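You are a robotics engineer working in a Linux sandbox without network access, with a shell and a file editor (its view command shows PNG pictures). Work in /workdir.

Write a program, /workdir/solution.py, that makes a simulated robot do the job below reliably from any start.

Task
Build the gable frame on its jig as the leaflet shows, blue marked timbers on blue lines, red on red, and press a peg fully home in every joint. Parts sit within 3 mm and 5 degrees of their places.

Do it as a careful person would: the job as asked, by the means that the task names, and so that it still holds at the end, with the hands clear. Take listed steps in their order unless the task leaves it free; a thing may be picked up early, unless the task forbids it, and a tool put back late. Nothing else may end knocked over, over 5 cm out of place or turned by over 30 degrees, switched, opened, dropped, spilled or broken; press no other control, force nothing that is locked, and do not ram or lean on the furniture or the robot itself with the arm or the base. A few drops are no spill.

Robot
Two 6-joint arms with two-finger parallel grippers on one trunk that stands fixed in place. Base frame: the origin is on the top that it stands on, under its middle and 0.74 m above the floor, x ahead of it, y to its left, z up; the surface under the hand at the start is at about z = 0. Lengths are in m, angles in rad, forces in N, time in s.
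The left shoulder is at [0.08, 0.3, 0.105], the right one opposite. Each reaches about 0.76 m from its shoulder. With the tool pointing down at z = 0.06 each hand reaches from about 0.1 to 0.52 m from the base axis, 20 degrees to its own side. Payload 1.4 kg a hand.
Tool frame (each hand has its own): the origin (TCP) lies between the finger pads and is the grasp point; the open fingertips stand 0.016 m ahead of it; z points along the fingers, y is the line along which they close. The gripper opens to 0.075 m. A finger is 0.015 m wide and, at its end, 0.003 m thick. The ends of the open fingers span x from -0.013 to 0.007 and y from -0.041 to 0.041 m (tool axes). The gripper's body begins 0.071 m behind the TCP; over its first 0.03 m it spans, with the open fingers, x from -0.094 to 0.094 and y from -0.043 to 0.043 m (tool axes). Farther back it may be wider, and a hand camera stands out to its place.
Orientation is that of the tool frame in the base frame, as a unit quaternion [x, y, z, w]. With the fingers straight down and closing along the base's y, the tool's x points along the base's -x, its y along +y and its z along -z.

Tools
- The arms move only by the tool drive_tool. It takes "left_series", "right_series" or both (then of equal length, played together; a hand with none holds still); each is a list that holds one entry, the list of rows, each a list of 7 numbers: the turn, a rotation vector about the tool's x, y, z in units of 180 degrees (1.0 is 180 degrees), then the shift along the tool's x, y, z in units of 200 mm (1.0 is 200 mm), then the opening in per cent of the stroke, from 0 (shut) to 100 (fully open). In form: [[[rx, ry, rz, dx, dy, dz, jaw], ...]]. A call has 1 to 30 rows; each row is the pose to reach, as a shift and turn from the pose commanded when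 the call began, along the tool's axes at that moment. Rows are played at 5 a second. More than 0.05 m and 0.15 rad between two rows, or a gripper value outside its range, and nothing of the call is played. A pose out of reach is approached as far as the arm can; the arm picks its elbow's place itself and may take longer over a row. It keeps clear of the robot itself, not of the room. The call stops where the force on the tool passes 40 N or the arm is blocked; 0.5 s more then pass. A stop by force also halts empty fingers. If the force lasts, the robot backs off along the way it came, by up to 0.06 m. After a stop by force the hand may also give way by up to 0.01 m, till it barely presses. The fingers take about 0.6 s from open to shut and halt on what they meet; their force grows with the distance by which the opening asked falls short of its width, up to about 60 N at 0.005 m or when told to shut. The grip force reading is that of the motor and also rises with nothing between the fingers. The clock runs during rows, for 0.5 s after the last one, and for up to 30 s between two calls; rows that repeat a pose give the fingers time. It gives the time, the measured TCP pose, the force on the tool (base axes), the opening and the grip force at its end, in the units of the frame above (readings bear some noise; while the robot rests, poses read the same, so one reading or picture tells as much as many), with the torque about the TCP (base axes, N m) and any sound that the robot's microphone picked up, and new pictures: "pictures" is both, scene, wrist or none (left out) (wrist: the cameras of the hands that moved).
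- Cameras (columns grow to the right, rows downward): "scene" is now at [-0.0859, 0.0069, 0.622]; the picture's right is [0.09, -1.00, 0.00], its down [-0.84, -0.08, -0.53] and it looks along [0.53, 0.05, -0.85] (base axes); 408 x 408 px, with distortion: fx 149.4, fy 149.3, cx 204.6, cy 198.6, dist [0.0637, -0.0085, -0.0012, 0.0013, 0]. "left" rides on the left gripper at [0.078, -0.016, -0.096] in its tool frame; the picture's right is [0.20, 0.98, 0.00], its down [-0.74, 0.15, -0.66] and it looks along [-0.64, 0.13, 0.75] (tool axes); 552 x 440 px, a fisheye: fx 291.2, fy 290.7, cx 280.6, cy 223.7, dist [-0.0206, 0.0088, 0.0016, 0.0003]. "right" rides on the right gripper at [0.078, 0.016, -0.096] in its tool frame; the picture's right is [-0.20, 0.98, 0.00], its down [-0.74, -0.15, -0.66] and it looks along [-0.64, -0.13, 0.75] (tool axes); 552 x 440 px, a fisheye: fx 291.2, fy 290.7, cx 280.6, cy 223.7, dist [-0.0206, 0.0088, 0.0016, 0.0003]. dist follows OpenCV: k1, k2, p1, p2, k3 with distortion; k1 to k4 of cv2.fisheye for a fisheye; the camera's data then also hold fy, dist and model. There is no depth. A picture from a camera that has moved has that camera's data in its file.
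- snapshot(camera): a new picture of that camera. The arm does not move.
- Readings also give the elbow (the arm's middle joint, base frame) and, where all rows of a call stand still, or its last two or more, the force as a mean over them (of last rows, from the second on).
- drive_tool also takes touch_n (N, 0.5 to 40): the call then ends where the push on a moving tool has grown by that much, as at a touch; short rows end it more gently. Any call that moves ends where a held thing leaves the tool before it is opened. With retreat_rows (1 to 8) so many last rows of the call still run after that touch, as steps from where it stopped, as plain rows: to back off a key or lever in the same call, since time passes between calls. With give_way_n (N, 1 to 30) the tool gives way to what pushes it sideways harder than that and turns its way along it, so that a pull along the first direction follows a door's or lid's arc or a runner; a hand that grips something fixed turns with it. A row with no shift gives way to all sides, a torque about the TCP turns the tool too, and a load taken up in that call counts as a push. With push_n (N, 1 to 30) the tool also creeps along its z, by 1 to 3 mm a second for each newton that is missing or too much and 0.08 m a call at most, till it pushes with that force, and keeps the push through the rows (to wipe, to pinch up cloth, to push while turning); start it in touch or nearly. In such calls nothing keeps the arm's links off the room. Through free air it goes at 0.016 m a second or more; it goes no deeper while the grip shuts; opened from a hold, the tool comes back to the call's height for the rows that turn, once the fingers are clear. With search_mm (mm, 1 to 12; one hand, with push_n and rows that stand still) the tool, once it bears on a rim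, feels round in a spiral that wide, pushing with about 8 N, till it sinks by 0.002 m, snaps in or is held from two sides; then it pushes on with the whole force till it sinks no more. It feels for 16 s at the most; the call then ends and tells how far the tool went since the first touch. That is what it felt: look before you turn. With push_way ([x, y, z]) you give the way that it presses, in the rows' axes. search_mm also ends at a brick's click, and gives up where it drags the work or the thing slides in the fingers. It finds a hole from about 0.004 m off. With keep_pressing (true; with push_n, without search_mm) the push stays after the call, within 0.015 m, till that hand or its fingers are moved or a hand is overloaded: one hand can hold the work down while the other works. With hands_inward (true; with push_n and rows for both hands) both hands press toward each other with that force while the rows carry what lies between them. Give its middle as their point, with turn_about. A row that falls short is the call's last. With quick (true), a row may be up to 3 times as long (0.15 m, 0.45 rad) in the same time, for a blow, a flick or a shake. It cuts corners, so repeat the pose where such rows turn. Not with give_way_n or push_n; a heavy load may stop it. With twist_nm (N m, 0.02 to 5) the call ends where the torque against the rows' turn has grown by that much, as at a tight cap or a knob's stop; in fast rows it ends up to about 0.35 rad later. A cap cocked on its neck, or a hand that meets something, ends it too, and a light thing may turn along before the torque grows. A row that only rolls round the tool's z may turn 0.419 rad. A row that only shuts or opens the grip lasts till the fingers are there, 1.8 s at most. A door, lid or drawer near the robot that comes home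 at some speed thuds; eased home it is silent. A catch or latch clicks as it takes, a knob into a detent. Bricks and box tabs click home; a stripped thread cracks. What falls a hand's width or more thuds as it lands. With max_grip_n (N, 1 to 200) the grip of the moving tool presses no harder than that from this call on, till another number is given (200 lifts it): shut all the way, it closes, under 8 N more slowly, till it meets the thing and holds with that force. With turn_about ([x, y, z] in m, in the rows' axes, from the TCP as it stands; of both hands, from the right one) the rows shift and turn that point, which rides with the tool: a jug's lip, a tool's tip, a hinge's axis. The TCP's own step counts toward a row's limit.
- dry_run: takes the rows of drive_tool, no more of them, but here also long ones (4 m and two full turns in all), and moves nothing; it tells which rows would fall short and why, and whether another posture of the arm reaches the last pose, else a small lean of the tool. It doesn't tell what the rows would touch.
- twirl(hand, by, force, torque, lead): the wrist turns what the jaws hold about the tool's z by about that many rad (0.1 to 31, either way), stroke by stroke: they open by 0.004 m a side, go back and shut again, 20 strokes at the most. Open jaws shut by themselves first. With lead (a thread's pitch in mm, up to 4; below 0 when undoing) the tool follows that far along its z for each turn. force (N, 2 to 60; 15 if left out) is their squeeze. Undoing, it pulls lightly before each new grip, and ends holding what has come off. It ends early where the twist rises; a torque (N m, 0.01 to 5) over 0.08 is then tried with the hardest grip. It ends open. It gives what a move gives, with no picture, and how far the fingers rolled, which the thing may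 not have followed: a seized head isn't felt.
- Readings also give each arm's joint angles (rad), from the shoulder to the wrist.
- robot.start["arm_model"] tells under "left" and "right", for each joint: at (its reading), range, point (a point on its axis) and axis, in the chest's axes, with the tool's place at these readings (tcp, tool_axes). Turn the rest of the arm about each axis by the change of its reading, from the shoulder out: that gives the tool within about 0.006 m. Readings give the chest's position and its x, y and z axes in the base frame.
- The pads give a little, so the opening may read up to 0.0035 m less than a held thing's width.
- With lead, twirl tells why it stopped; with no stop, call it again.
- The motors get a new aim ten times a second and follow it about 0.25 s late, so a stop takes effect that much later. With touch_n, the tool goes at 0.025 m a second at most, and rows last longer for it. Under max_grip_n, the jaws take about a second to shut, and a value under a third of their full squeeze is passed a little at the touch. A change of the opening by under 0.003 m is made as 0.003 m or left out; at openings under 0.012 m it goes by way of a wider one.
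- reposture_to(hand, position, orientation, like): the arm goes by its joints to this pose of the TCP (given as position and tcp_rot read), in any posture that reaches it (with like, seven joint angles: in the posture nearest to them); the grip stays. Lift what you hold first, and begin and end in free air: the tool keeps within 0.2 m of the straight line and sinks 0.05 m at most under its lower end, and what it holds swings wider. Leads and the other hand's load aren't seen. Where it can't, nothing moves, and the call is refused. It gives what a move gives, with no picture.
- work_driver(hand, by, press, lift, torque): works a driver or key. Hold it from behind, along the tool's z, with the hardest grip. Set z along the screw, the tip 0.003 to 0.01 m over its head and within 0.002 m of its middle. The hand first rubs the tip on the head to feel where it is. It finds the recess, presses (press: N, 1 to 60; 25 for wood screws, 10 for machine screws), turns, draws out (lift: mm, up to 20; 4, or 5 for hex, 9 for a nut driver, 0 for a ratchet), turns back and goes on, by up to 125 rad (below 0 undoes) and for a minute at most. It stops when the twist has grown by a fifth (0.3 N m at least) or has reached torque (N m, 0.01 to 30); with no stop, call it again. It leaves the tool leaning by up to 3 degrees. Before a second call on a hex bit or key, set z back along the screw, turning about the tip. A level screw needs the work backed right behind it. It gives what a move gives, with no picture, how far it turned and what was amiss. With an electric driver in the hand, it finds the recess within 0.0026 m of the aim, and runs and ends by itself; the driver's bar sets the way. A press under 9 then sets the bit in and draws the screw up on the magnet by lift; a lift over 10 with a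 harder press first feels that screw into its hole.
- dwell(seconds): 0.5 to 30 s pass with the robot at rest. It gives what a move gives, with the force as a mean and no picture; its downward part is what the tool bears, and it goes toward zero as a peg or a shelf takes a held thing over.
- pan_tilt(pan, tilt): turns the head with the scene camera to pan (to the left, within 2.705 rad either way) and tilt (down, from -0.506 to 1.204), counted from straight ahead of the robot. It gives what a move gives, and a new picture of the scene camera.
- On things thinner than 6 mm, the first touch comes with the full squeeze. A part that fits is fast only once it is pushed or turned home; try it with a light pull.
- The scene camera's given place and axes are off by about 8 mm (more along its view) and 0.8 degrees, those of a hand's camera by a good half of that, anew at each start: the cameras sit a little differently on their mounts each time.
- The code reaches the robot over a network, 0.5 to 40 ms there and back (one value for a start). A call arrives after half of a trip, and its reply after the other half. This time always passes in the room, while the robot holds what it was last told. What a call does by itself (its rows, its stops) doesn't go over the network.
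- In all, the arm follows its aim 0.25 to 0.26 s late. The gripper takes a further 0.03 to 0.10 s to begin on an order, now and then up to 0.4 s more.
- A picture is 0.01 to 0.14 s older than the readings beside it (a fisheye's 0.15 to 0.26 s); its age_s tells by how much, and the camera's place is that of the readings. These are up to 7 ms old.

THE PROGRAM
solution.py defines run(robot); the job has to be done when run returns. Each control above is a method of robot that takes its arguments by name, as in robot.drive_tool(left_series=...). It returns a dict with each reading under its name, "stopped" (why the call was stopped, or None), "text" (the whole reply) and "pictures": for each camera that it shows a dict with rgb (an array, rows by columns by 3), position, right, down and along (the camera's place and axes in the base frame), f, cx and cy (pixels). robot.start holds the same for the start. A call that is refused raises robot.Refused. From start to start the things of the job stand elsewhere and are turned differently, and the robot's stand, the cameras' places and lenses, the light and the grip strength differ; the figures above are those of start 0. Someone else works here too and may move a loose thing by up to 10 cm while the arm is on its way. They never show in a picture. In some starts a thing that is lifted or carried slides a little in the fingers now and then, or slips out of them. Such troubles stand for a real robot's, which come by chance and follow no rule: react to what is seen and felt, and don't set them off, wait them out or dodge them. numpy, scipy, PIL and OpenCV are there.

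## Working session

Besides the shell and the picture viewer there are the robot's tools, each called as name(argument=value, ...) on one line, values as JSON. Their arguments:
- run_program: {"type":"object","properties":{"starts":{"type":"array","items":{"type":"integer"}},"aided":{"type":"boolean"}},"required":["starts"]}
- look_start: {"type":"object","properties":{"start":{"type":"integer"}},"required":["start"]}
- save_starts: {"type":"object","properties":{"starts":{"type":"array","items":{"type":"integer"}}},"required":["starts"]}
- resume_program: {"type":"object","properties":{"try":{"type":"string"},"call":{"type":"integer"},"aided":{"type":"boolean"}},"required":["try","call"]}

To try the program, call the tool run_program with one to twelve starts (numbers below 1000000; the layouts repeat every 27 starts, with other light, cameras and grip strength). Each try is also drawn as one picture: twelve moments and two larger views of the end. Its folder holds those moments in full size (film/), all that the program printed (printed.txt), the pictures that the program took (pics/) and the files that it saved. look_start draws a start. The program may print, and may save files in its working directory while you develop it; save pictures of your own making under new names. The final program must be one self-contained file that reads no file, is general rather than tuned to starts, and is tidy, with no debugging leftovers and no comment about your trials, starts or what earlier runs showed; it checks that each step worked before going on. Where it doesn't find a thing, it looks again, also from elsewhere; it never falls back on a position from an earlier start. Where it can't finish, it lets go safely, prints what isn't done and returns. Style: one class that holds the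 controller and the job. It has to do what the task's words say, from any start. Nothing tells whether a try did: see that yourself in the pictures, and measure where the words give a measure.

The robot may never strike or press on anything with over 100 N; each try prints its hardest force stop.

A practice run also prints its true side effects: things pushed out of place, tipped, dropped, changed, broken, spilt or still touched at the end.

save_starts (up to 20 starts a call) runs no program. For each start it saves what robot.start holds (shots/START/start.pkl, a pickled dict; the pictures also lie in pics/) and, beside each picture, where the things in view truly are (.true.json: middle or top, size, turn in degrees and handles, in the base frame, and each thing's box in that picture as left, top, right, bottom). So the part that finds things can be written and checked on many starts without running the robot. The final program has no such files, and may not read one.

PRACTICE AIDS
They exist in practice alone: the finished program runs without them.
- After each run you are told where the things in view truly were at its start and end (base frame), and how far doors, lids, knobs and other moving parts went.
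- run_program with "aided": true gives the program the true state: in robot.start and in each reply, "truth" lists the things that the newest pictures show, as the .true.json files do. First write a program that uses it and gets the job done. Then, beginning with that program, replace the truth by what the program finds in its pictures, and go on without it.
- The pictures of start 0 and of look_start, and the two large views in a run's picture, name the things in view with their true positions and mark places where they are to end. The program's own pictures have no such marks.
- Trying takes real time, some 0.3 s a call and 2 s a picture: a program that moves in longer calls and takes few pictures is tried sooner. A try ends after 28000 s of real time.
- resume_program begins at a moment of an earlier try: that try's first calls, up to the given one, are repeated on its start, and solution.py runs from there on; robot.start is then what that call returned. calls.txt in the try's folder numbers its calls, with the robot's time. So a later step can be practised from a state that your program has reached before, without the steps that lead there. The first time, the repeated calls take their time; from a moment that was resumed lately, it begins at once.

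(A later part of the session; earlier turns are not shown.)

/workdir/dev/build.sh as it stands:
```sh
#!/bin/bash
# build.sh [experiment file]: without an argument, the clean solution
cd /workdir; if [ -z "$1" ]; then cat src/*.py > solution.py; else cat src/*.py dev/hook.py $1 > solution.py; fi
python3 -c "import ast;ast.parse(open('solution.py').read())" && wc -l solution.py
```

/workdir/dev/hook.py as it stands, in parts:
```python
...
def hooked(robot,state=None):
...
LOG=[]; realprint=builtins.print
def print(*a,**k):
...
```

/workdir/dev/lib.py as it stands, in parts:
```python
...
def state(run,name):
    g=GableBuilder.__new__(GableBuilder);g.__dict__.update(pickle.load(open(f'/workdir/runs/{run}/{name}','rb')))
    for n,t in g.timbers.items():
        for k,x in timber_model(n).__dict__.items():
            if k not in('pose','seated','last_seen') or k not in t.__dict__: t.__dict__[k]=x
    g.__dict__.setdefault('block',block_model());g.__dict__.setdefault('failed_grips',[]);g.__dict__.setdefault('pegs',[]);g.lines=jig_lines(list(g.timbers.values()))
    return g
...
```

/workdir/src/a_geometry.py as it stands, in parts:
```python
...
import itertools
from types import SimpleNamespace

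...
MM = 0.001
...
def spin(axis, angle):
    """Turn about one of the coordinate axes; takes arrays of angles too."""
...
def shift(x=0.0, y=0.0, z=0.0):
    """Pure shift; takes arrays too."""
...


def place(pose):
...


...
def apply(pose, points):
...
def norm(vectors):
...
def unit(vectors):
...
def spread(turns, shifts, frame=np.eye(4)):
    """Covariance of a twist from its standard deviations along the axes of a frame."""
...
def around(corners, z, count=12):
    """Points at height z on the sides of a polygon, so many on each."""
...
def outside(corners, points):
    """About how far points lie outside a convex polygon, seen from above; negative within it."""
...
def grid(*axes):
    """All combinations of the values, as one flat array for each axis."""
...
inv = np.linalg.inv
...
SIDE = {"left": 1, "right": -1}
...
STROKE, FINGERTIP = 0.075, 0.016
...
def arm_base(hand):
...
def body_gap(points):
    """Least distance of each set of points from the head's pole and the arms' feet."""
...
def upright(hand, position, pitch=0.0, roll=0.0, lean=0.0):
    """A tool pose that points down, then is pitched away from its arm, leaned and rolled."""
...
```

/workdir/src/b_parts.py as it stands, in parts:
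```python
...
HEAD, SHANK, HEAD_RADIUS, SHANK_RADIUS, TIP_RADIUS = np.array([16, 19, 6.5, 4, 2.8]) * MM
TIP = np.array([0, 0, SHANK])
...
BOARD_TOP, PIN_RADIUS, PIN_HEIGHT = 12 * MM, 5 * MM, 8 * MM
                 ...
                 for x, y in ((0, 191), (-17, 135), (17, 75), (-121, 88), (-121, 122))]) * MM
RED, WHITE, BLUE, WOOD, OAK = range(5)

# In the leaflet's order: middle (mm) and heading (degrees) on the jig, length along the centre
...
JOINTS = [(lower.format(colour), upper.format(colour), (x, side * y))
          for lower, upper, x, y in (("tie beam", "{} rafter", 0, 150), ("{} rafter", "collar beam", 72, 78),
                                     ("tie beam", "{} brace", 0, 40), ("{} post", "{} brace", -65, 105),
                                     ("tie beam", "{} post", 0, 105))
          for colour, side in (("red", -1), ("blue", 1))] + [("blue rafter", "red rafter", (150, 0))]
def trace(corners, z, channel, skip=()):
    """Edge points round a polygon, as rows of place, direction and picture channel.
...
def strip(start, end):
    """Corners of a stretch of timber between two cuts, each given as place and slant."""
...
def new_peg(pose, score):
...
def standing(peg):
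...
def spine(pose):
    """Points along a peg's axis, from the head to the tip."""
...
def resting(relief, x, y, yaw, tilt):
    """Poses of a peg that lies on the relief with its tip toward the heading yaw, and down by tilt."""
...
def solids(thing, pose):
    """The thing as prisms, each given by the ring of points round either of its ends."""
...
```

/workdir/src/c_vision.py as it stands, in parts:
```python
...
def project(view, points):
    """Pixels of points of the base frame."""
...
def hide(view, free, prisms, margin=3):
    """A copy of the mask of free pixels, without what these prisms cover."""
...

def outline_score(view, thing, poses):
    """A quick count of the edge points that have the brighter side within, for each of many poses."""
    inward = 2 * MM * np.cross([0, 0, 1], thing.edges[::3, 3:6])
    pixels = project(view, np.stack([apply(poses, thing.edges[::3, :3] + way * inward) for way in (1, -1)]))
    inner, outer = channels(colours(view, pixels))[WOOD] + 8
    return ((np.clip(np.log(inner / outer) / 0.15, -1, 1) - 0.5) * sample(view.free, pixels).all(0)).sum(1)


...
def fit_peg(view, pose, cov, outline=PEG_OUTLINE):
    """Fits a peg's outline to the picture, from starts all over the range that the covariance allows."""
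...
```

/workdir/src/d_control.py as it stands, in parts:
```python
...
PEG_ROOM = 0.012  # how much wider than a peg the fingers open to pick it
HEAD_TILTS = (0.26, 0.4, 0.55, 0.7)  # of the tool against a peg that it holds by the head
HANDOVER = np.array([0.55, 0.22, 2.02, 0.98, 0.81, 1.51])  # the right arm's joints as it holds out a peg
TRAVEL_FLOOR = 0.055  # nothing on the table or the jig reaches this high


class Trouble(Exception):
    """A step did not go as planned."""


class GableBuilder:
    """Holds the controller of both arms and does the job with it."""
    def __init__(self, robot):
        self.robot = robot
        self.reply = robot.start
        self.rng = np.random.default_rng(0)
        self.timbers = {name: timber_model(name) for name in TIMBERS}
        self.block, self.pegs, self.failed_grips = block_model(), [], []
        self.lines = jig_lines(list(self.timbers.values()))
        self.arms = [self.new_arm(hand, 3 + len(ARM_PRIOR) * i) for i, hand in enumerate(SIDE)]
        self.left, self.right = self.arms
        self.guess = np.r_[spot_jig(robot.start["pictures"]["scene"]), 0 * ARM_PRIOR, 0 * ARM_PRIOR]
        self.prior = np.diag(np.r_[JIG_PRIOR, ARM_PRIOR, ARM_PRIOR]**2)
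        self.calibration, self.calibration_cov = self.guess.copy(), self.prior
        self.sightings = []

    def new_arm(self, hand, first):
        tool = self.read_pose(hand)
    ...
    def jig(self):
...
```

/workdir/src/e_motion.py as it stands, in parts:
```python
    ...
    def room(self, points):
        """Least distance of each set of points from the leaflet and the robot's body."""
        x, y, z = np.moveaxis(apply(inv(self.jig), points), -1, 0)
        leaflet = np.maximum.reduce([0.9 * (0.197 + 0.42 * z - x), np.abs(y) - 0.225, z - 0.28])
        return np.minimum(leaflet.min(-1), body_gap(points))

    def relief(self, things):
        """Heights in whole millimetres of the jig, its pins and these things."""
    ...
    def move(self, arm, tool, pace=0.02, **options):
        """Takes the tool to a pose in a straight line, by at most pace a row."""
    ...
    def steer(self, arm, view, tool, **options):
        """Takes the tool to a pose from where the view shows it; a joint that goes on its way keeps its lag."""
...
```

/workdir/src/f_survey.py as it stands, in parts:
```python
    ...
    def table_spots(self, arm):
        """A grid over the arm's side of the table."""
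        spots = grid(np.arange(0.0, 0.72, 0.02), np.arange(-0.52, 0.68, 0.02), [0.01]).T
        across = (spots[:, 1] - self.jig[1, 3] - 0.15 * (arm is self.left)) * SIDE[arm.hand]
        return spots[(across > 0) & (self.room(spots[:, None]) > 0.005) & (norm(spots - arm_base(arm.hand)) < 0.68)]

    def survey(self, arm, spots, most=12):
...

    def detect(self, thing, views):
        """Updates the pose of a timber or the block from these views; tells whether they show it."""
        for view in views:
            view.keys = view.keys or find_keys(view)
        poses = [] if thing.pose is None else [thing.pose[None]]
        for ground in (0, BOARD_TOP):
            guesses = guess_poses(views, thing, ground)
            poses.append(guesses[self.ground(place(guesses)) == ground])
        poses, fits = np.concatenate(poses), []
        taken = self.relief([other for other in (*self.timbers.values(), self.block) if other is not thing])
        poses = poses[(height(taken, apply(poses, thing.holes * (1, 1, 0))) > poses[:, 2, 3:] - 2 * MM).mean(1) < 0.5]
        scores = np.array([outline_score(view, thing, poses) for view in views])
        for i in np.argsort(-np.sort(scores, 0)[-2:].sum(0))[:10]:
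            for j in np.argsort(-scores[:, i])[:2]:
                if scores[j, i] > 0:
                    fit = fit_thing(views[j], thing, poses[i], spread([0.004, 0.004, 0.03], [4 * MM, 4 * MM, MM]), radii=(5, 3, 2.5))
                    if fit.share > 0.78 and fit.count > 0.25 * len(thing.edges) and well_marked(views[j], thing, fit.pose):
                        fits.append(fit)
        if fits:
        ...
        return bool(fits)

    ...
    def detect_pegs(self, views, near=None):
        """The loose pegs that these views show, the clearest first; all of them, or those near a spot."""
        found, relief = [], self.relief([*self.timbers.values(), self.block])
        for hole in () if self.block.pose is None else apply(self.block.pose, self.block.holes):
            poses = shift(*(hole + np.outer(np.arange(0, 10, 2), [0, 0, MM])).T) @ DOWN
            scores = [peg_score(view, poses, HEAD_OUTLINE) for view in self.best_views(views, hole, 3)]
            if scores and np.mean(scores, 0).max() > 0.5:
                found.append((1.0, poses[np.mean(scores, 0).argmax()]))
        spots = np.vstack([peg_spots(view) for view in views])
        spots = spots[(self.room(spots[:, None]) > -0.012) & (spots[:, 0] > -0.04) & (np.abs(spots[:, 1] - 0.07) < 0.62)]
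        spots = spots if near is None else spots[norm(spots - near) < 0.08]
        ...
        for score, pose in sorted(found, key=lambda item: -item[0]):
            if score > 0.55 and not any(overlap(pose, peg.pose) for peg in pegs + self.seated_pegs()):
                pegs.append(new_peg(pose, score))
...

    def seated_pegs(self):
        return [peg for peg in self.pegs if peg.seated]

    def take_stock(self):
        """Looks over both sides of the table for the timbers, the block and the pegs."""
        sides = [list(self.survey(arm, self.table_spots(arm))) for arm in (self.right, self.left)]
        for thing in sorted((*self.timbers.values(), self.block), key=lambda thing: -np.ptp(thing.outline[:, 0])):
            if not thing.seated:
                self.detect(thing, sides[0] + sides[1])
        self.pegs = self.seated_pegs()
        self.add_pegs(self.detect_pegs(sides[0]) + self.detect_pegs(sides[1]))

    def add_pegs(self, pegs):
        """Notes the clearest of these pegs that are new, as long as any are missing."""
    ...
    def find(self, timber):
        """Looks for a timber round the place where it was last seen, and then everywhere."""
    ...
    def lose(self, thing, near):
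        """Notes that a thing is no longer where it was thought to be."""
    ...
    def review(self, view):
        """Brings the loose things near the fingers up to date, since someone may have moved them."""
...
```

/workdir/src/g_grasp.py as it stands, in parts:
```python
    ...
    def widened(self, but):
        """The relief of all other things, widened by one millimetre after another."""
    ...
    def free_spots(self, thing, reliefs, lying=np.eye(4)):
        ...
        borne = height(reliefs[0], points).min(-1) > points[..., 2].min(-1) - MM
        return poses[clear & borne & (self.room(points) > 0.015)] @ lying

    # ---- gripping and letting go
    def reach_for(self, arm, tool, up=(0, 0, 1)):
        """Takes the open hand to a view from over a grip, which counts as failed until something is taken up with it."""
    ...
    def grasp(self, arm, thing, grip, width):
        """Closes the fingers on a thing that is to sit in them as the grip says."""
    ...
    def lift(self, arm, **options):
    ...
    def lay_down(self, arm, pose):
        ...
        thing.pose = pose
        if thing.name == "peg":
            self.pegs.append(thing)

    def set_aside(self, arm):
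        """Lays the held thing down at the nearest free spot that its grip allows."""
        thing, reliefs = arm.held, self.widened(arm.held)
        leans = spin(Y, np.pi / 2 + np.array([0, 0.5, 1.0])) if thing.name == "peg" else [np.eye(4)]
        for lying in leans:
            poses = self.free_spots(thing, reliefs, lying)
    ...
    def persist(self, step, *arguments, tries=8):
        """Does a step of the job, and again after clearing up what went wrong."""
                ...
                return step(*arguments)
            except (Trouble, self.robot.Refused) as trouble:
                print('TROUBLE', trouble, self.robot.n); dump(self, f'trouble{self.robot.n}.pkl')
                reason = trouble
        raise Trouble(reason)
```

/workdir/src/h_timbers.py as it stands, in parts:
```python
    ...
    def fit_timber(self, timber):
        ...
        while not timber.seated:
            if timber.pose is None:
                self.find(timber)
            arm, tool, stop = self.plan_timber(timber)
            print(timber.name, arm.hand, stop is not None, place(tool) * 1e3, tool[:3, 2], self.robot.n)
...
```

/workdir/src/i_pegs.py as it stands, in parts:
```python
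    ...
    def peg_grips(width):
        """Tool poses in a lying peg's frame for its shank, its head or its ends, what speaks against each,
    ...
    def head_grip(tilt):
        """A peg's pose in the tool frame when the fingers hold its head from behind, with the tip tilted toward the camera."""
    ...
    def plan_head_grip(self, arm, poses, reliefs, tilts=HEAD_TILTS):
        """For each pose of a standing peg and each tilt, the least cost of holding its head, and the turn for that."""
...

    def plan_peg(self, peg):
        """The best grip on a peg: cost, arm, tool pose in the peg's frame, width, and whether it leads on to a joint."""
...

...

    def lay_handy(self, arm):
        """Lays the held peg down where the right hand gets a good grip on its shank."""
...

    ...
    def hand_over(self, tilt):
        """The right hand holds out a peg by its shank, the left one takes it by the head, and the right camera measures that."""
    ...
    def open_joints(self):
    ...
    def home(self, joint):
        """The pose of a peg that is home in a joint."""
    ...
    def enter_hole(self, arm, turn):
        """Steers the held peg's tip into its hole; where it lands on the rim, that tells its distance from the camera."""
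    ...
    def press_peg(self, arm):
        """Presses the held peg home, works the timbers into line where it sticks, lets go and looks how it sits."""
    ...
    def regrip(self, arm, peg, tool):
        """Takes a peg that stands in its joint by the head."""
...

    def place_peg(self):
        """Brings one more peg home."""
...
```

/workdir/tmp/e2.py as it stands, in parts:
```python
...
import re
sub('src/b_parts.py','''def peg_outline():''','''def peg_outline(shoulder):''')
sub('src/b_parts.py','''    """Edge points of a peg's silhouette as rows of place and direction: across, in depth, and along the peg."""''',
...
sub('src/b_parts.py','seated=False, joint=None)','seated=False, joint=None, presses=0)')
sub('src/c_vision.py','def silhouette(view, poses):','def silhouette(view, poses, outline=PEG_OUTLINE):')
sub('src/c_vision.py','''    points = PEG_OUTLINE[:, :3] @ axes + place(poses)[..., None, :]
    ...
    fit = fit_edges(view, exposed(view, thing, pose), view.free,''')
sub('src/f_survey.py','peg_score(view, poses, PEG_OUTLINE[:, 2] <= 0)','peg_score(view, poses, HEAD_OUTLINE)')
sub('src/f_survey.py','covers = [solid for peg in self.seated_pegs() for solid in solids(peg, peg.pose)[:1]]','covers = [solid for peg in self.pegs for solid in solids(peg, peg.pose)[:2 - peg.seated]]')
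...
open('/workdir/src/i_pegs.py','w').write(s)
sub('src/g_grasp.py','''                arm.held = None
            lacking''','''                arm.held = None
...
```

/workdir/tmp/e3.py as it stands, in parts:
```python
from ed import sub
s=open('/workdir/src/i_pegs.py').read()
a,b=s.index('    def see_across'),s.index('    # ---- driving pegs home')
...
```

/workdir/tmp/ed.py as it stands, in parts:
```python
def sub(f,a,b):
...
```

```bash
cd /workdir && cat tmp/ed.py && cat > tmp/e60.py <<'E'
exec(open('/workdir/tmp/ed.py').read())
sub('b_parts.py','''RED, WHITE, BLUE, WOOD, OAK = range(5)
''','''LEAFLET, LEAFLET_SLOPE = np.array([(0, -210), (297, -210), (297, 210), (0, 210)]) * MM, np.radians(62)
RED, WHITE, BLUE, WOOD, OAK = range(5)
''')
sub('c_vision.py','''def outline_score(view, thing, poses):
    """A quick count of the edge points that have the brighter side within, for each of many poses."""
    inward = 2 * MM * np.cross([0, 0, 1], thing.edges[::3, 3:6])
    pixels = project(view, np.stack([apply(poses, thing.edges[::3, :3] + way * inward) for way in (1, -1)]))
''','''def outline_score(view, edges, poses):
    """A quick count of the edge points that have the brighter side within, for each of many poses."""
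    inward = 2 * MM * np.cross([0, 0, 1], edges[:, 3:6])
    pixels = project(view, np.stack([apply(poses, edges[:, :3] + way * inward) for way in (1, -1)]))
''')
sub('f_survey.py','outline_score(view, thing, poses) for view','outline_score(view, thing.edges[::3], poses) for view')
sub('d_control.py','''        self.sightings = []
''','''        self.sightings = []
        self.leaflet, self.leaflet_margin = shift(0.22, -0.01, -BOARD_TOP), 0.025  # its foot in the jig's frame
''')
sub('d_control.py','''TRAVEL_FLOOR = 0.055''','''DRAG_WAY = 0.025  # how far a peg is dragged when no grip suits it
TRAVEL_FLOOR = 0.055''')
sub('e_motion.py','''        x, y, z = np.moveaxis(apply(inv(self.jig), points), -1, 0)
        leaflet = np.maximum.reduce([0.9 * (0.197 + 0.42 * z - x), np.abs(y) - 0.225, z - 0.28])
        return np.minimum(leaflet.min(-1), body_gap(points))
''','''        up, across, ahead = np.moveaxis(apply(inv(self.sheet(self.leaflet)), points), -1, 0)
        leaflet = np.maximum.reduce([ahead, np.abs(across) - LEAFLET[2, 1], points[..., 2] - 0.265])
        return np.minimum(leaflet.min(-1) - self.leaflet_margin, body_gap(points))

    def sheet(self, foot):
        """The frame of the leaflet's leaning face."""
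        return self.jig @ foot @ spin(Y, -LEAFLET_SLOPE)
''')
sub('e_motion.py','up, across, ahead = ','_, across, ahead = ')
sub('f_survey.py','''        across = (spots[:, 1] - self.jig[1, 3] - 0.15 * (arm is self.left)) * SIDE[arm.hand]
        return spots[(across > 0) & (self.room(spots[:, None]) > 0.005) & (norm(spots - arm_base(arm.hand)) < 0.68)]
''','''        own = (spots[:, 1] - self.jig[1, 3]) * SIDE[arm.hand] > 0
        return spots[own & (self.room(spots[:, None]) > -0.01) & (norm(spots - arm_base(arm.hand)) < 0.68)]
''')
sub('f_survey.py','''    def detect(self, thing, views):''','''    def locate_leaflet(self, views):
        """Finds where the leaflet stands behind the jig, which lets the hands come closer to it."""
        x, y, turn = grid(np.arange(0.195, 0.25, 0.003), np.arange(-0.06, 0.06, 0.003), np.linspace(-0.03, 0.03, 5))
        feet, edges = shift(x, y, -BOARD_TOP) @ spin(Z, turn), trace(LEAFLET, 0, WOOD)[::4]
        scores = sum(outline_score(view, edges[edges[:, 0] < 0.2], self.sheet(feet)) for view in views)
        print('leaflet', scores.max(), place(feet[scores.argmax()]))
        if scores.max() > 10:
            self.leaflet, self.leaflet_margin = feet[scores.argmax()], 8 * MM

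    def detect(self, thing, views):''')
sub('f_survey.py','''        found, relief = [], self.relief([*self.timbers.values(), self.block])
''','''        found, relief = [], self.relief([*self.timbers.values(), self.block])
        pictures = apply(self.sheet(self.leaflet), around(np.maximum(LEAFLET, (0.03, -1)), 0))
        decoys = [np.vstack([pictures, pictures]), *(solids(peg, peg.pose)[0] for peg in self.placed_pegs())]
        views = [SimpleNamespace(**{**vars(view), "free": hide(view, view.free, decoys)}) for view in views]
''')
sub('f_survey.py','''(self.room(spots[:, None]) > -0.012)''','''(self.room(spots[:, None]) > -0.02)''')
sub('f_survey.py','''for peg in pegs + self.seated_pegs()):''','''for peg in pegs + self.placed_pegs()):''')
sub('f_survey.py','''    def seated_pegs(self):
        return [peg for peg in self.pegs if peg.seated]
''','''    def placed_pegs(self):
        """The pegs that stand in joints, home or not."""
        return [peg for peg in self.pegs if peg.joint]

    def seated_pegs(self):
        return [peg for peg in self.pegs if peg.seated]
''')
sub('f_survey.py','''        for thing in sorted((*self.timbers.values(), self.block), key=lambda thing: -np.ptp(thing.outline[:, 0])):
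            if not thing.seated:
                self.detect(thing, sides[0] + sides[1])
        self.pegs = self.seated_pegs()
''','''        self.locate_leaflet(sides[0] + sides[1])
        for thing in sorted((*self.timbers.values(), self.block), key=lambda thing: -np.ptp(thing.outline[:, 0])):
            if not thing.seated:
                self.detect(thing, sides[0] + sides[1])
        self.pegs = self.placed_pegs()
''')
sub('g_grasp.py','''        return poses[clear & borne & (self.room(points) > 0.015)] @ lying
''','''        if thing.name == "peg":
            clear &= np.min([self.seat_gap(timber, points) for timber in self.timbers.values()], 0) > 0.02
        return poses[clear & borne & (self.room(points) > 0.015)] @ lying

    def seat_gap(self, timber, points):
        """How far each set of points stays from a timber's seat."""
        return outside(timber.outline, apply(inv(self.jig @ timber.seat), points)).min(-1)
''')
sub('g_grasp.py','''            except (Trouble, self.robot.Refused) as trouble:
                print('TROUBLE', trouble, self.robot.n); dump(self, f'trouble{self.robot.n}.pkl')
''','''            except (Trouble, self.robot.Refused) as trouble:
                print('TROUBLE', trouble, self.robot.n); dump(self, f'trouble{self.robot.n}.pkl')
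''')
sub('h_timbers.py','''            if timber.pose is None:
                self.find(timber)
''','''            strays = [peg for peg in self.pegs if self.seat_gap(timber, spine(peg.pose)) < HEAD_RADIUS + MM]
            if strays:
                self.clear_away(strays[0])
                continue
            if timber.pose is None:
                self.find(timber)
''')
s=open('/workdir/src/i_pegs.py').read()
a=s.index('    def plan_peg(self, peg):');b=s.index('    def lay_handy(self, arm):')
s=s[:a]+'''    def plan_peg(self, peg, reliefs):
        """The best grip on a peg, with the tool's pose in the peg's frame; a handy grip leads on to a joint."""
        plans = []
        for arm in (self.right, self.left):
            if standing(peg):
                homes = np.array([self.home(joint) for joint in ([peg.joint] if peg.joint else self.open_joints())])
                costs, turns = self.plan_head_grip(arm, np.r_[peg.pose[None], homes], reliefs)
                total = costs[0] + costs[1:].min(0)
                tool = spin(Z, turns[0, total.argmin()]) @ inv(self.head_grip(HEAD_TILTS[total.argmin()]))
                plans.append(Plan(total.min() - 20, peg, arm, tool, 2 * HEAD_RADIUS, True))
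                continue
            for width in (2 * SHANK_RADIUS, 2 * HEAD_RADIUS, HEAD + SHANK):
                tools, costs, handy = self.peg_grips(width)
                handy &= arm is self.right
                total = self.costs(arm, peg.pose @ tools, [width, width + PEG_ROOM], reliefs) + costs + 5 * ~handy
                plans.append(Plan(total.min(), peg, arm, tools[total.argmin()], width, handy[total.argmin()]))
        return min(plans, key=lambda plan: plan.cost)

    def close_in(self, arm, peg, tool, opening):
        """Brings the fingers close over a peg; gives the view from there and the peg as that shows it."""
        planned = peg.pose
        view = self.reach_for(arm, planned @ tool)
        self.review(view)
        self.lose(peg, place(planned))
        self.add_pegs([new for new in self.detect_pegs([view], place(planned)) if new.score > 0.62])
        same = [new for new in self.pegs if not new.joint and norm(spine(new.pose) - spine(planned)).max() < 7 * MM]
        if not same:
            raise Trouble("a peg has moved")
        peg, arm.opening = same[0], opening
        view = self.steer(arm, view, shift(z=0.018) @ peg.pose @ tool, pace=0.008, look=True)
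        if not standing(peg):
            peg.pose = fit_peg(view, peg.pose, spread([0.003, 0.003, 0.05], [MM, MM, 0.1 * MM])).pose
        return view, peg

    def pick_peg(self, plan):
        arm = plan.arm
        view, peg = self.close_in(arm, plan.peg, plan.tool, plan.width + PEG_ROOM)
        tool = shift(z=0 if standing(peg) else -1.5 * MM) @ peg.pose @ plan.tool
        self.steer(arm, view, tool, pace=0.005)
        self.grasp(arm, peg, inv(tool) @ peg.pose, plan.width)
        self.lift(arm)
        print('   picked', self.robot.n, round(float(peg.score), 2), arm.width)

    def drag_peg(self, peg):
        """Sets the fingertips on the head of a peg that no grip suits, and drags it toward a better place."""
        reliefs, opening = self.widened(peg), 3 * MM
        ways = DRAG_WAY * spin(Z, np.arange(12) * np.pi / 6)[:, :3, 0]
        x, y, _ = np.moveaxis(place(peg.pose) + np.multiply.outer((0.3, 0.6, 1), ways), -1, 0)
        courses = resting(reliefs[0], x, y, np.arctan2(*peg.pose[1::-1, 2]), 0 * x)
        free = (courses[..., 2, 3] < peg.pose[2, 3] + 2 * MM).all(0) & (self.room(spine(courses[-1])) > 0)
        gains = [min(self.plan_peg(new_peg(pose, 0), reliefs).cost, 100) for pose in courses[-1, free]]
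        top, plans = spine(peg.pose)[3] + (0, 0, HEAD_RADIUS), []
        pitch, roll, lean = grid(np.arange(0, 1, 0.15), np.arange(-2, 2.1, 0.25), (0, -0.3, 0.3))
        for arm in self.arms:
            tools = upright(arm.hand, top, pitch, roll, lean) @ shift(MM, 0, -FINGERTIP)
            costs = self.costs(arm, tools, [opening], reliefs) + 10 * (pitch**2 + lean**2)
            for way, gain in zip(ways[free], gains):
                total = costs + self.costs(arm, shift(*way - (0, 0, 4 * MM)) @ tools, [opening], reliefs) + gain
                total += 20 * norm(top + way - arm_base(arm.hand) - 0.35 * unit(top - arm_base(arm.hand)))
                plans.append((total.min(), arm, inv(peg.pose) @ tools[total.argmin()], way))
        cost, arm, tool, way = min(plans, key=lambda plan: plan[0], default=[np.inf] * 4)
        print('drag', self.robot.n, cost, way, np.round(gains, 1))
        if np.isinf(cost):
            self.lose(peg, place(peg.pose))
            raise Trouble("a peg is out of the fingers' reach")
        view, peg = self.close_in(arm, peg, tool, opening)
        self.lose(peg, place(peg.pose))
        self.steer(arm, view, shift(z=-6 * MM) @ peg.pose @ tool, pace=0.005)
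        self.move(arm, shift(*way) @ self.tool(arm, arm.want), pace=0.004)
        self.add_pegs(self.detect_pegs([self.lift(arm, look=True)], place(peg.pose)))

    def clear_away(self, peg):
        """Takes a peg off a timber's seat."""
        plan = self.plan_peg(peg, self.widened(peg))
        if plan.cost > AWKWARD:
            return self.drag_peg(peg)
        self.pick_peg(plan)
        self.lay_handy(plan.arm)

'''+s[b:]
a=s.index('    def place_peg(self):')
s=s[:a]+'''    def load_peg(self, plan):
        """Gets a peg into a hand by its head and chooses its joint; gives that arm and its turn about the peg."""
        self.pick_peg(plan)
        if standing(plan.peg):
            arm, joints, tilts = plan.arm, self.open_joints(), [np.arcsin(plan.arm.grip[0, 2])]
        else:
            arm, joints, tilts = self.left, self.open_joints()[:1], HEAD_TILTS
        homes = np.array([self.home(joint) for joint in joints])
        costs, turns = self.plan_head_grip(arm, homes, self.widened(None), tilts)
        joint, tilt = np.unravel_index(costs.argmin(), costs.shape)
        print('   joint', joints[joint], tilts[tilt], costs.min().round(1), 'nominal', apply(self.head_grip(tilts[tilt]), TIP[None])[0] * 1e3)
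        if arm.held is None:
            self.hand_over(tilts[tilt])
        arm.held.joint = joints[joint]
        return arm, turns[joint, tilt]

    def place_peg(self):
        """Brings one more peg home, the easiest first."""
        done = len(self.seated_pegs())
        for _ in range(10):
            if len(self.pegs) == done:
                self.take_stock()
            plans = [self.plan_peg(peg, self.widened(peg)) for peg in self.pegs if not peg.seated]
            if not plans:
                raise Trouble("no more pegs are to be seen")
            plan = min(plans, key=lambda plan: plan.cost)
            print('peg', self.robot.n, round(plan.cost, 1), plan.arm.hand, plan.width, plan.handy, place(plan.peg.pose) * 1e3, inv(plan.tool)[:3, 2])
            if plan.peg.joint:
                self.regrip(plan.arm, plan.peg, plan.tool)
                self.press_peg(plan.arm)
            elif plan.cost > AWKWARD:
                self.drag_peg(plan.peg)
            elif plan.handy:
                arm, turn = self.load_peg(plan)
                self.enter_hole(arm, turn)
                self.press_peg(arm)
            else:
                self.pick_peg(plan)
                self.lay_handy(plan.arm)
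            if len(self.seated_pegs()) > done:
                return
        raise Trouble("a peg does not get home")
'''
open('/workdir/src/i_pegs.py','w').write(s)
sub('d_control.py','''class Trouble(Exception):''','''AWKWARD = 25  # a grip on a peg that costs more than this is not tried

Plan = namedtuple("Plan", "cost peg arm tool width handy")


class Trouble(Exception):''')
sub('d_control.py','''reaches this high


AWKWARD''','''reaches this high
AWKWARD''')
sub('a_geometry.py','''from types import''','''from collections import namedtuple
from types import''')
open('/workdir/src/j_job.py','w').write('''
    # ---- the whole job

    def build(self):
        """Does the job in the leaflet's order, ends with the hands clear, and tells what is not done."""
        try:
            for arm in self.arms:
                self.persist(self.calibrate, arm, tries=3)
            self.persist(self.take_stock, tries=3)
            dump(self, 'survey.pkl')
            for timber in self.timbers.values():
                self.persist(self.fit_timber, timber)
                dump(self, f't{sum(t.seated for t in self.timbers.values()) - 1}.pkl')
            while len(self.seated_pegs()) < len(JOINTS):
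                self.persist(self.place_peg)
                dump(self, f'p{len(self.seated_pegs()) - 1}.pkl')
        except Trouble as trouble:
            print(f"Stopped: {trouble}.")
        finally:
            self.stand_clear()
            self.report()

    def stand_clear(self):
        """Lays down whatever the hands still hold and takes them away from the frame."""
        with contextlib.suppress(Trouble):
            self.persist(self.recover, tries=3)
        for arm in self.arms:
            with contextlib.suppress(Trouble):
                self.persist(self.park, arm, tries=2)

    def report(self):
        pegged = [peg.joint for peg in self.seated_pegs()]
        undone = [f"the {name} is not in its seat" for name, timber in self.timbers.items() if not timber.seated]
        undone += [f"no peg is home in the joint of {lower} and {upper}" for lower, upper, at in JOINTS
                   if (lower, upper, at) not in pegged]
        print("Not done: " + "; ".join(undone) + "." if undone else "The frame is built and every peg is home.")


def run(robot):
    GableBuilder(robot).build()
''')
E
python3 tmp/e60.py
cat > dev/x20.py <<'E'
def run(robot):
    g=hooked(robot)
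    try: g.build()
    except Exception: print('CRASH',traceback.format_exc()[-900:])
    realprint(''.join(l[:110].strip()+'\n' for l in LOG if 'TROUBLE' in l or '~' in l or 'Stopped' in l)[-1200:]+''.join(l for l in LOG if 'CRASH' in l),sum(t.seated for t in g.timbers.values()),len(g.seated_pegs()),g.robot.n)
E
sed -i "s/^    g.__dict__.setdefault('block'/    g.__dict__.setdefault('leaflet',shift(0.22,-0.01,-BOARD_TOP));g.__dict__.setdefault('leaflet_margin',0.025);g.__dict__.setdefault('block'/" dev/lib.py
cat > tmp/t31.py <<'E'
exec(open('/workdir/dev/lib.py').read())
def dump(*a): pass
for s in (0,2,3,4,5,6,7,8,11,12,13):
    run=f'008_start{s}';g=state(run,'survey.pkl');V=[v for v in views(run,g) if 'survey' in v.who];g.robot=SimpleNamespace(n=0)
    t0=time.time();g.locate_leaflet(V);t1=time.time();g.pegs=[];g.add_pegs(g.detect_pegs([v for v in V if v.hand=='right'])+g.detect_pegs([v for v in V if v.hand=='left']));out=[]
    print(round(t1-t0,1),round(time.time()-t1,1),[round(float(p.score),2) for p in g.pegs])
    for t in g.timbers.values(): t.pose=g.jig@t.seat;t.seated=True
    for p in g.pegs:
        c,_,arm,tool,w,handy=g.plan_peg(p,g.widened(p));loc=place(inv(g.jig)@p.pose)
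        near=min(outside(t.outline,apply(inv(t.pose),spine(p.pose))).min() for t in g.timbers.values())
        if c>8 or near<.015: out.append(f'{c:.1f}{arm.hand[0]}{w*1e3:.0f} at {(place(p.pose)*1e3).round().astype(int)} jig {(loc[:2]*1e3).round().astype(int)} seat{near*1e3:.0f}')
    print(s,len(g.pegs),' | '.join(out))
    st={k:v for k,v in g.__dict__.items() if k not in('robot','reply')};pickle.dump(st,open(f'/workdir/runs/{run}/s2.pkl','wb'))
E
python3 tmp/t31.py
```

```text
def sub(f,a,b):
    f='/workdir/'+f; s=open(f).read(); assert s.count(a)==1,(f,s.count(a),a); open(f,'w').write(s.replace(a,b))Traceback (most recent call last):
  File "/workdir/tmp/e60.py", line 2, in <module>
    sub('b_parts.py','''RED, WHITE, BLUE, WOOD, OAK = range(5)
    ~~~^^^^^^^^^^^^^^^^^^^^^^^^^^^^^^^^^^^^^^^^^^^^^^^^^^^^^^^
    ''','''LEAFLET, LEAFLET_SLOPE = np.array([(0, -210), (297, -210), (297, 210), (0, 210)]) * MM, np.radians(62)
    ^^^^^^^^^^^^^^^^^^^^^^^^^^^^^^^^^^^^^^^^^^^^^^^^^^^^^^^^^^^^^^^^^^^^^^^^^^^^^^^^^^^^^^^^^^^^^^^^^^^^^^^^^^^^^
    RED, WHITE, BLUE, WOOD, OAK = range(5)
    ^^^^^^^^^^^^^^^^^^^^^^^^^^^^^^^^^^^^^^
    ''')
    ^^^^
  File "<string>", line 2, in sub
FileNotFoundError: [Errno 2] No such file or directory: '/workdir/b_parts.py'
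Traceback (most recent call last):
  File "/workdir/tmp/t31.py", line 5, in <module>
    t0=time.time();g.locate_leaflet(V);t1=time.time();g.pegs=[];g.add_pegs(g.detect_pegs([v for v in V if v.hand=='right'])+g.detect_pegs([v for v in V if v.hand=='left']));out=[]
                   ^^^^^^^^^^^^^^^^
AttributeError: 'GableBuilder' object has no attribute 'locate_leaflet'
```

```bash
cd /workdir && cat > tmp/ed.py <<'E'
def sub(f,a,b):
    f='/workdir/'+(f if '/' in f else 'src/'+f); s=open(f).read(); assert s.count(a)==1,(f,s.count(a),a); open(f,'w').write(s.replace(a,b))
E
python3 tmp/e60.py && python3 tmp/t31.py
```

```text
leaflet 47.875515 [ 0.219  0.009 -0.012]
1.7 30.3 [0.96, 0.96, 0.92, 0.91, 0.88, 0.86, 0.85, 0.77, 0.76, 0.75, 0.68]
0 11 8.5r13 at [ 620 -195    7] jig [ 257 -284] seat233 | 8.3r35 at [ 410 -251    7] jig [  45 -336] seat139
leaflet 41.70697 [ 0.228 -0.015 -0.012]
1.4 20.7 [0.94, 0.93, 0.9, 0.89, 0.88, 0.87, 0.87, 0.86, 0.84, 0.83, 0.58]
2 11 8.2l13 at [  -7 -200    7] jig [-273 -278] seat152 | 16.4l13 at [ 82 -67   7] jig [-183 -147] seat35
leaflet 43.225708 [ 0.225  0.    -0.012]
1.3 21.7 [0.92, 0.91, 0.91, 0.9, 0.88, 0.86, 0.86, 0.83, 0.82, 0.74, 0.68]
3 11 14.8r13 at [ 143 -346    7] jig [-169 -422] seat214 | 9.2r13 at [525 -59   7] jig [ 212 -134] seat120
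leaflet 52.45999 [ 0.222 -0.012 -0.012]
1.0 24.8 [0.96, 0.91, 0.9, 0.89, 0.88, 0.86, 0.85, 0.83, 0.79, 0.77, 0.75]
4 11 14.5r8 at [ 126 -245    7] jig [-234 -323] seat194 | 9.5r13 at [ 117 -385    7] jig [-243 -463] seat262 | 12.3r13 at [ 160 -326    7] jig [-200 -404] seat215 | 10.9r35 at [ 537 -135    7] jig [ 178 -215] seat152 | 8.3r13 at [ 180 -279    7] jig [-180 -357] seat160
leaflet 31.128054 [ 0.228 -0.033 -0.012]
1.3 20.3 [0.9, 0.9, 0.9, 0.89, 0.89, 0.87, 0.85, 0.84, 0.82, 0.78, 0.77]
5 11 12.9r8 at [ 148 -308    7] jig [-212 -337] seat198 | 9.2r8 at [114 -49   7] jig [-253  -79] seat113 | 8.6r8 at [ 629 -288    7] jig [ 268 -303] seat254
leaflet 51.478943 [ 0.213 -0.003 -0.012]
1.1 24.5 [0.93, 0.86, 0.86, 0.84, 0.83, 0.81, 0.8, 0.79, 0.77, 0.75, 0.74]
6 11 8.1r13 at [ 322 -140    7] jig [ -44 -222] seat28 | 13.5l13 at [ 151 -281    7] jig [-216 -361] seat191
leaflet 42.774242 [ 0.219  0.009 -0.012]
1.1 23.7 [0.93, 0.93, 0.92, 0.87, 0.86, 0.86, 0.81, 0.81, 0.8, 0.75, 0.69]
7 11 infr8 at [ 309 -263    7] jig [ -72 -344] seat116 | 1.4r8 at [ 357 -135   11] jig [ -23 -217] seat9 | 13.7r13 at [ 268 -131    7] jig [-112 -213] seat64
leaflet 40.138416 [ 0.219 -0.039 -0.012]
1.1 22.7 [0.97, 0.96, 0.95, 0.92, 0.91, 0.89, 0.89, 0.89, 0.87, 0.86, 0.82]
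8 11 11.9r13 at [ 162 -284    7] jig [-208 -367] seat181 | 11.5r13 at [ 413 -129    7] jig [  45 -215] seat32
leaflet 38.05685 [ 0.228  0.    -0.012]
1.4 23.7 [1.0, 0.95, 0.94, 0.93, 0.9, 0.88, 0.88, 0.87, 0.84, 0.8, 0.71]
11 11 12.7r13 at [ 668 -246    7] jig [ 299 -266] seat268 | 9.4r8 at [ 548 -195    7] jig [ 179 -216] seat148
leaflet 45.015594 [ 0.228  0.    -0.012]
1.3 30.6 [0.95, 0.91, 0.85, 0.84, 0.84, 0.84, 0.83, 0.83, 0.79, 0.78, 0.73]
12 11 
leaflet 59.293205 [ 0.228 -0.009 -0.012]
1.5 22.4 [0.96, 0.93, 0.92, 0.89, 0.89, 0.88, 0.84, 0.83, 0.83, 0.8, 0.75]
13 11 13.9r13 at [ 354 -131    7] jig [ -11 -211] seat16 | 10.0r8 at [ 159 -327    7] jig [-208 -406] seat219
```

```bash
cd /workdir && cat > tmp/t52.py <<'E'
exec(open('/workdir/dev/lib.py').read())
for s,xy in ((7,(309,-263)),(2,(82,-67)),(3,(143,-346)),(11,(668,-246)),(13,(354,-131)),(3,(525,-59))):
    g=state(f'008_start{s}','s2.pkl');g.robot=SimpleNamespace(n=0)
    p=min(g.pegs,key=lambda p:norm(place(p.pose)[:2]*1e3-xy))
    def ci(arm,peg,tool,op):
        print(arm.hand,(peg.pose@tool)[:3,2],g.joints(arm,peg.pose@tool));raise Trouble
    g.close_in=ci;t0=time.time()
    try: g.drag_peg(p)
    except Trouble as e: print(e,time.time()-t0)
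E
python3 tmp/t52.py; dev/build.sh dev/x20.py
```

```text
drag 0 4.073196298998231 [0.013 0.022 0.   ] [100.    4.8   0.7   0.7   0.7   4.3   9.8]
right [ 0.147  0.024 -0.989] [0.108 0.    2.202 0.855 0.017 0.212]
 3.299976110458374
drag 0 17.199940773940234 [-0.    -0.025  0.   ] [51.  25.6 16.1 10.5  9.  16. ]
right [-0.243  0.448 -0.86 ] [ 0.997 -0.224  2.503  0.591  0.479  0.327]
 4.180731296539307
drag 0 34.377222269737366 [ 0.022 -0.013  0.   ] [11.2 13.5 17.2 20.1 25.6 19.2 13.2 10.3  9.   9.3]
right [-0.136 -0.262 -0.955] [-0.231 -0.433  2.554  1.079 -0.29   0.827]
 3.716820240020752
drag 0 17.98426491480923 [-0.025  0.     0.   ] [100.  100.  100.  100.   11.7   9.5   9.2   9.3   9.7  16.1  13.9 100. ]
right [ 0.433  0.043 -0.9  ] [ 0.175  0.913  1.008  0.753  0.01  -1.819]
 1.8404030799865723
drag 0 2.6953223976891367 [ 0.013 -0.022  0.   ] [15.  13.7  2.1  0.7  0.7  0.8  2.2]
right [ 0.129  0.075 -0.989] [ 0.665  0.199  1.99   0.807 -0.031 -1.344]
 2.093820571899414
drag 0 14.653230965434394 [-0.    -0.025  0.   ] [  9.4  14.6 100.  100.   12.    9.2]
right [ 0.264  0.134 -0.955] [ 0.561  0.745  1.216  0.855 -0.021 -1.344]
 1.4963994026184082
2035 solution.py
```

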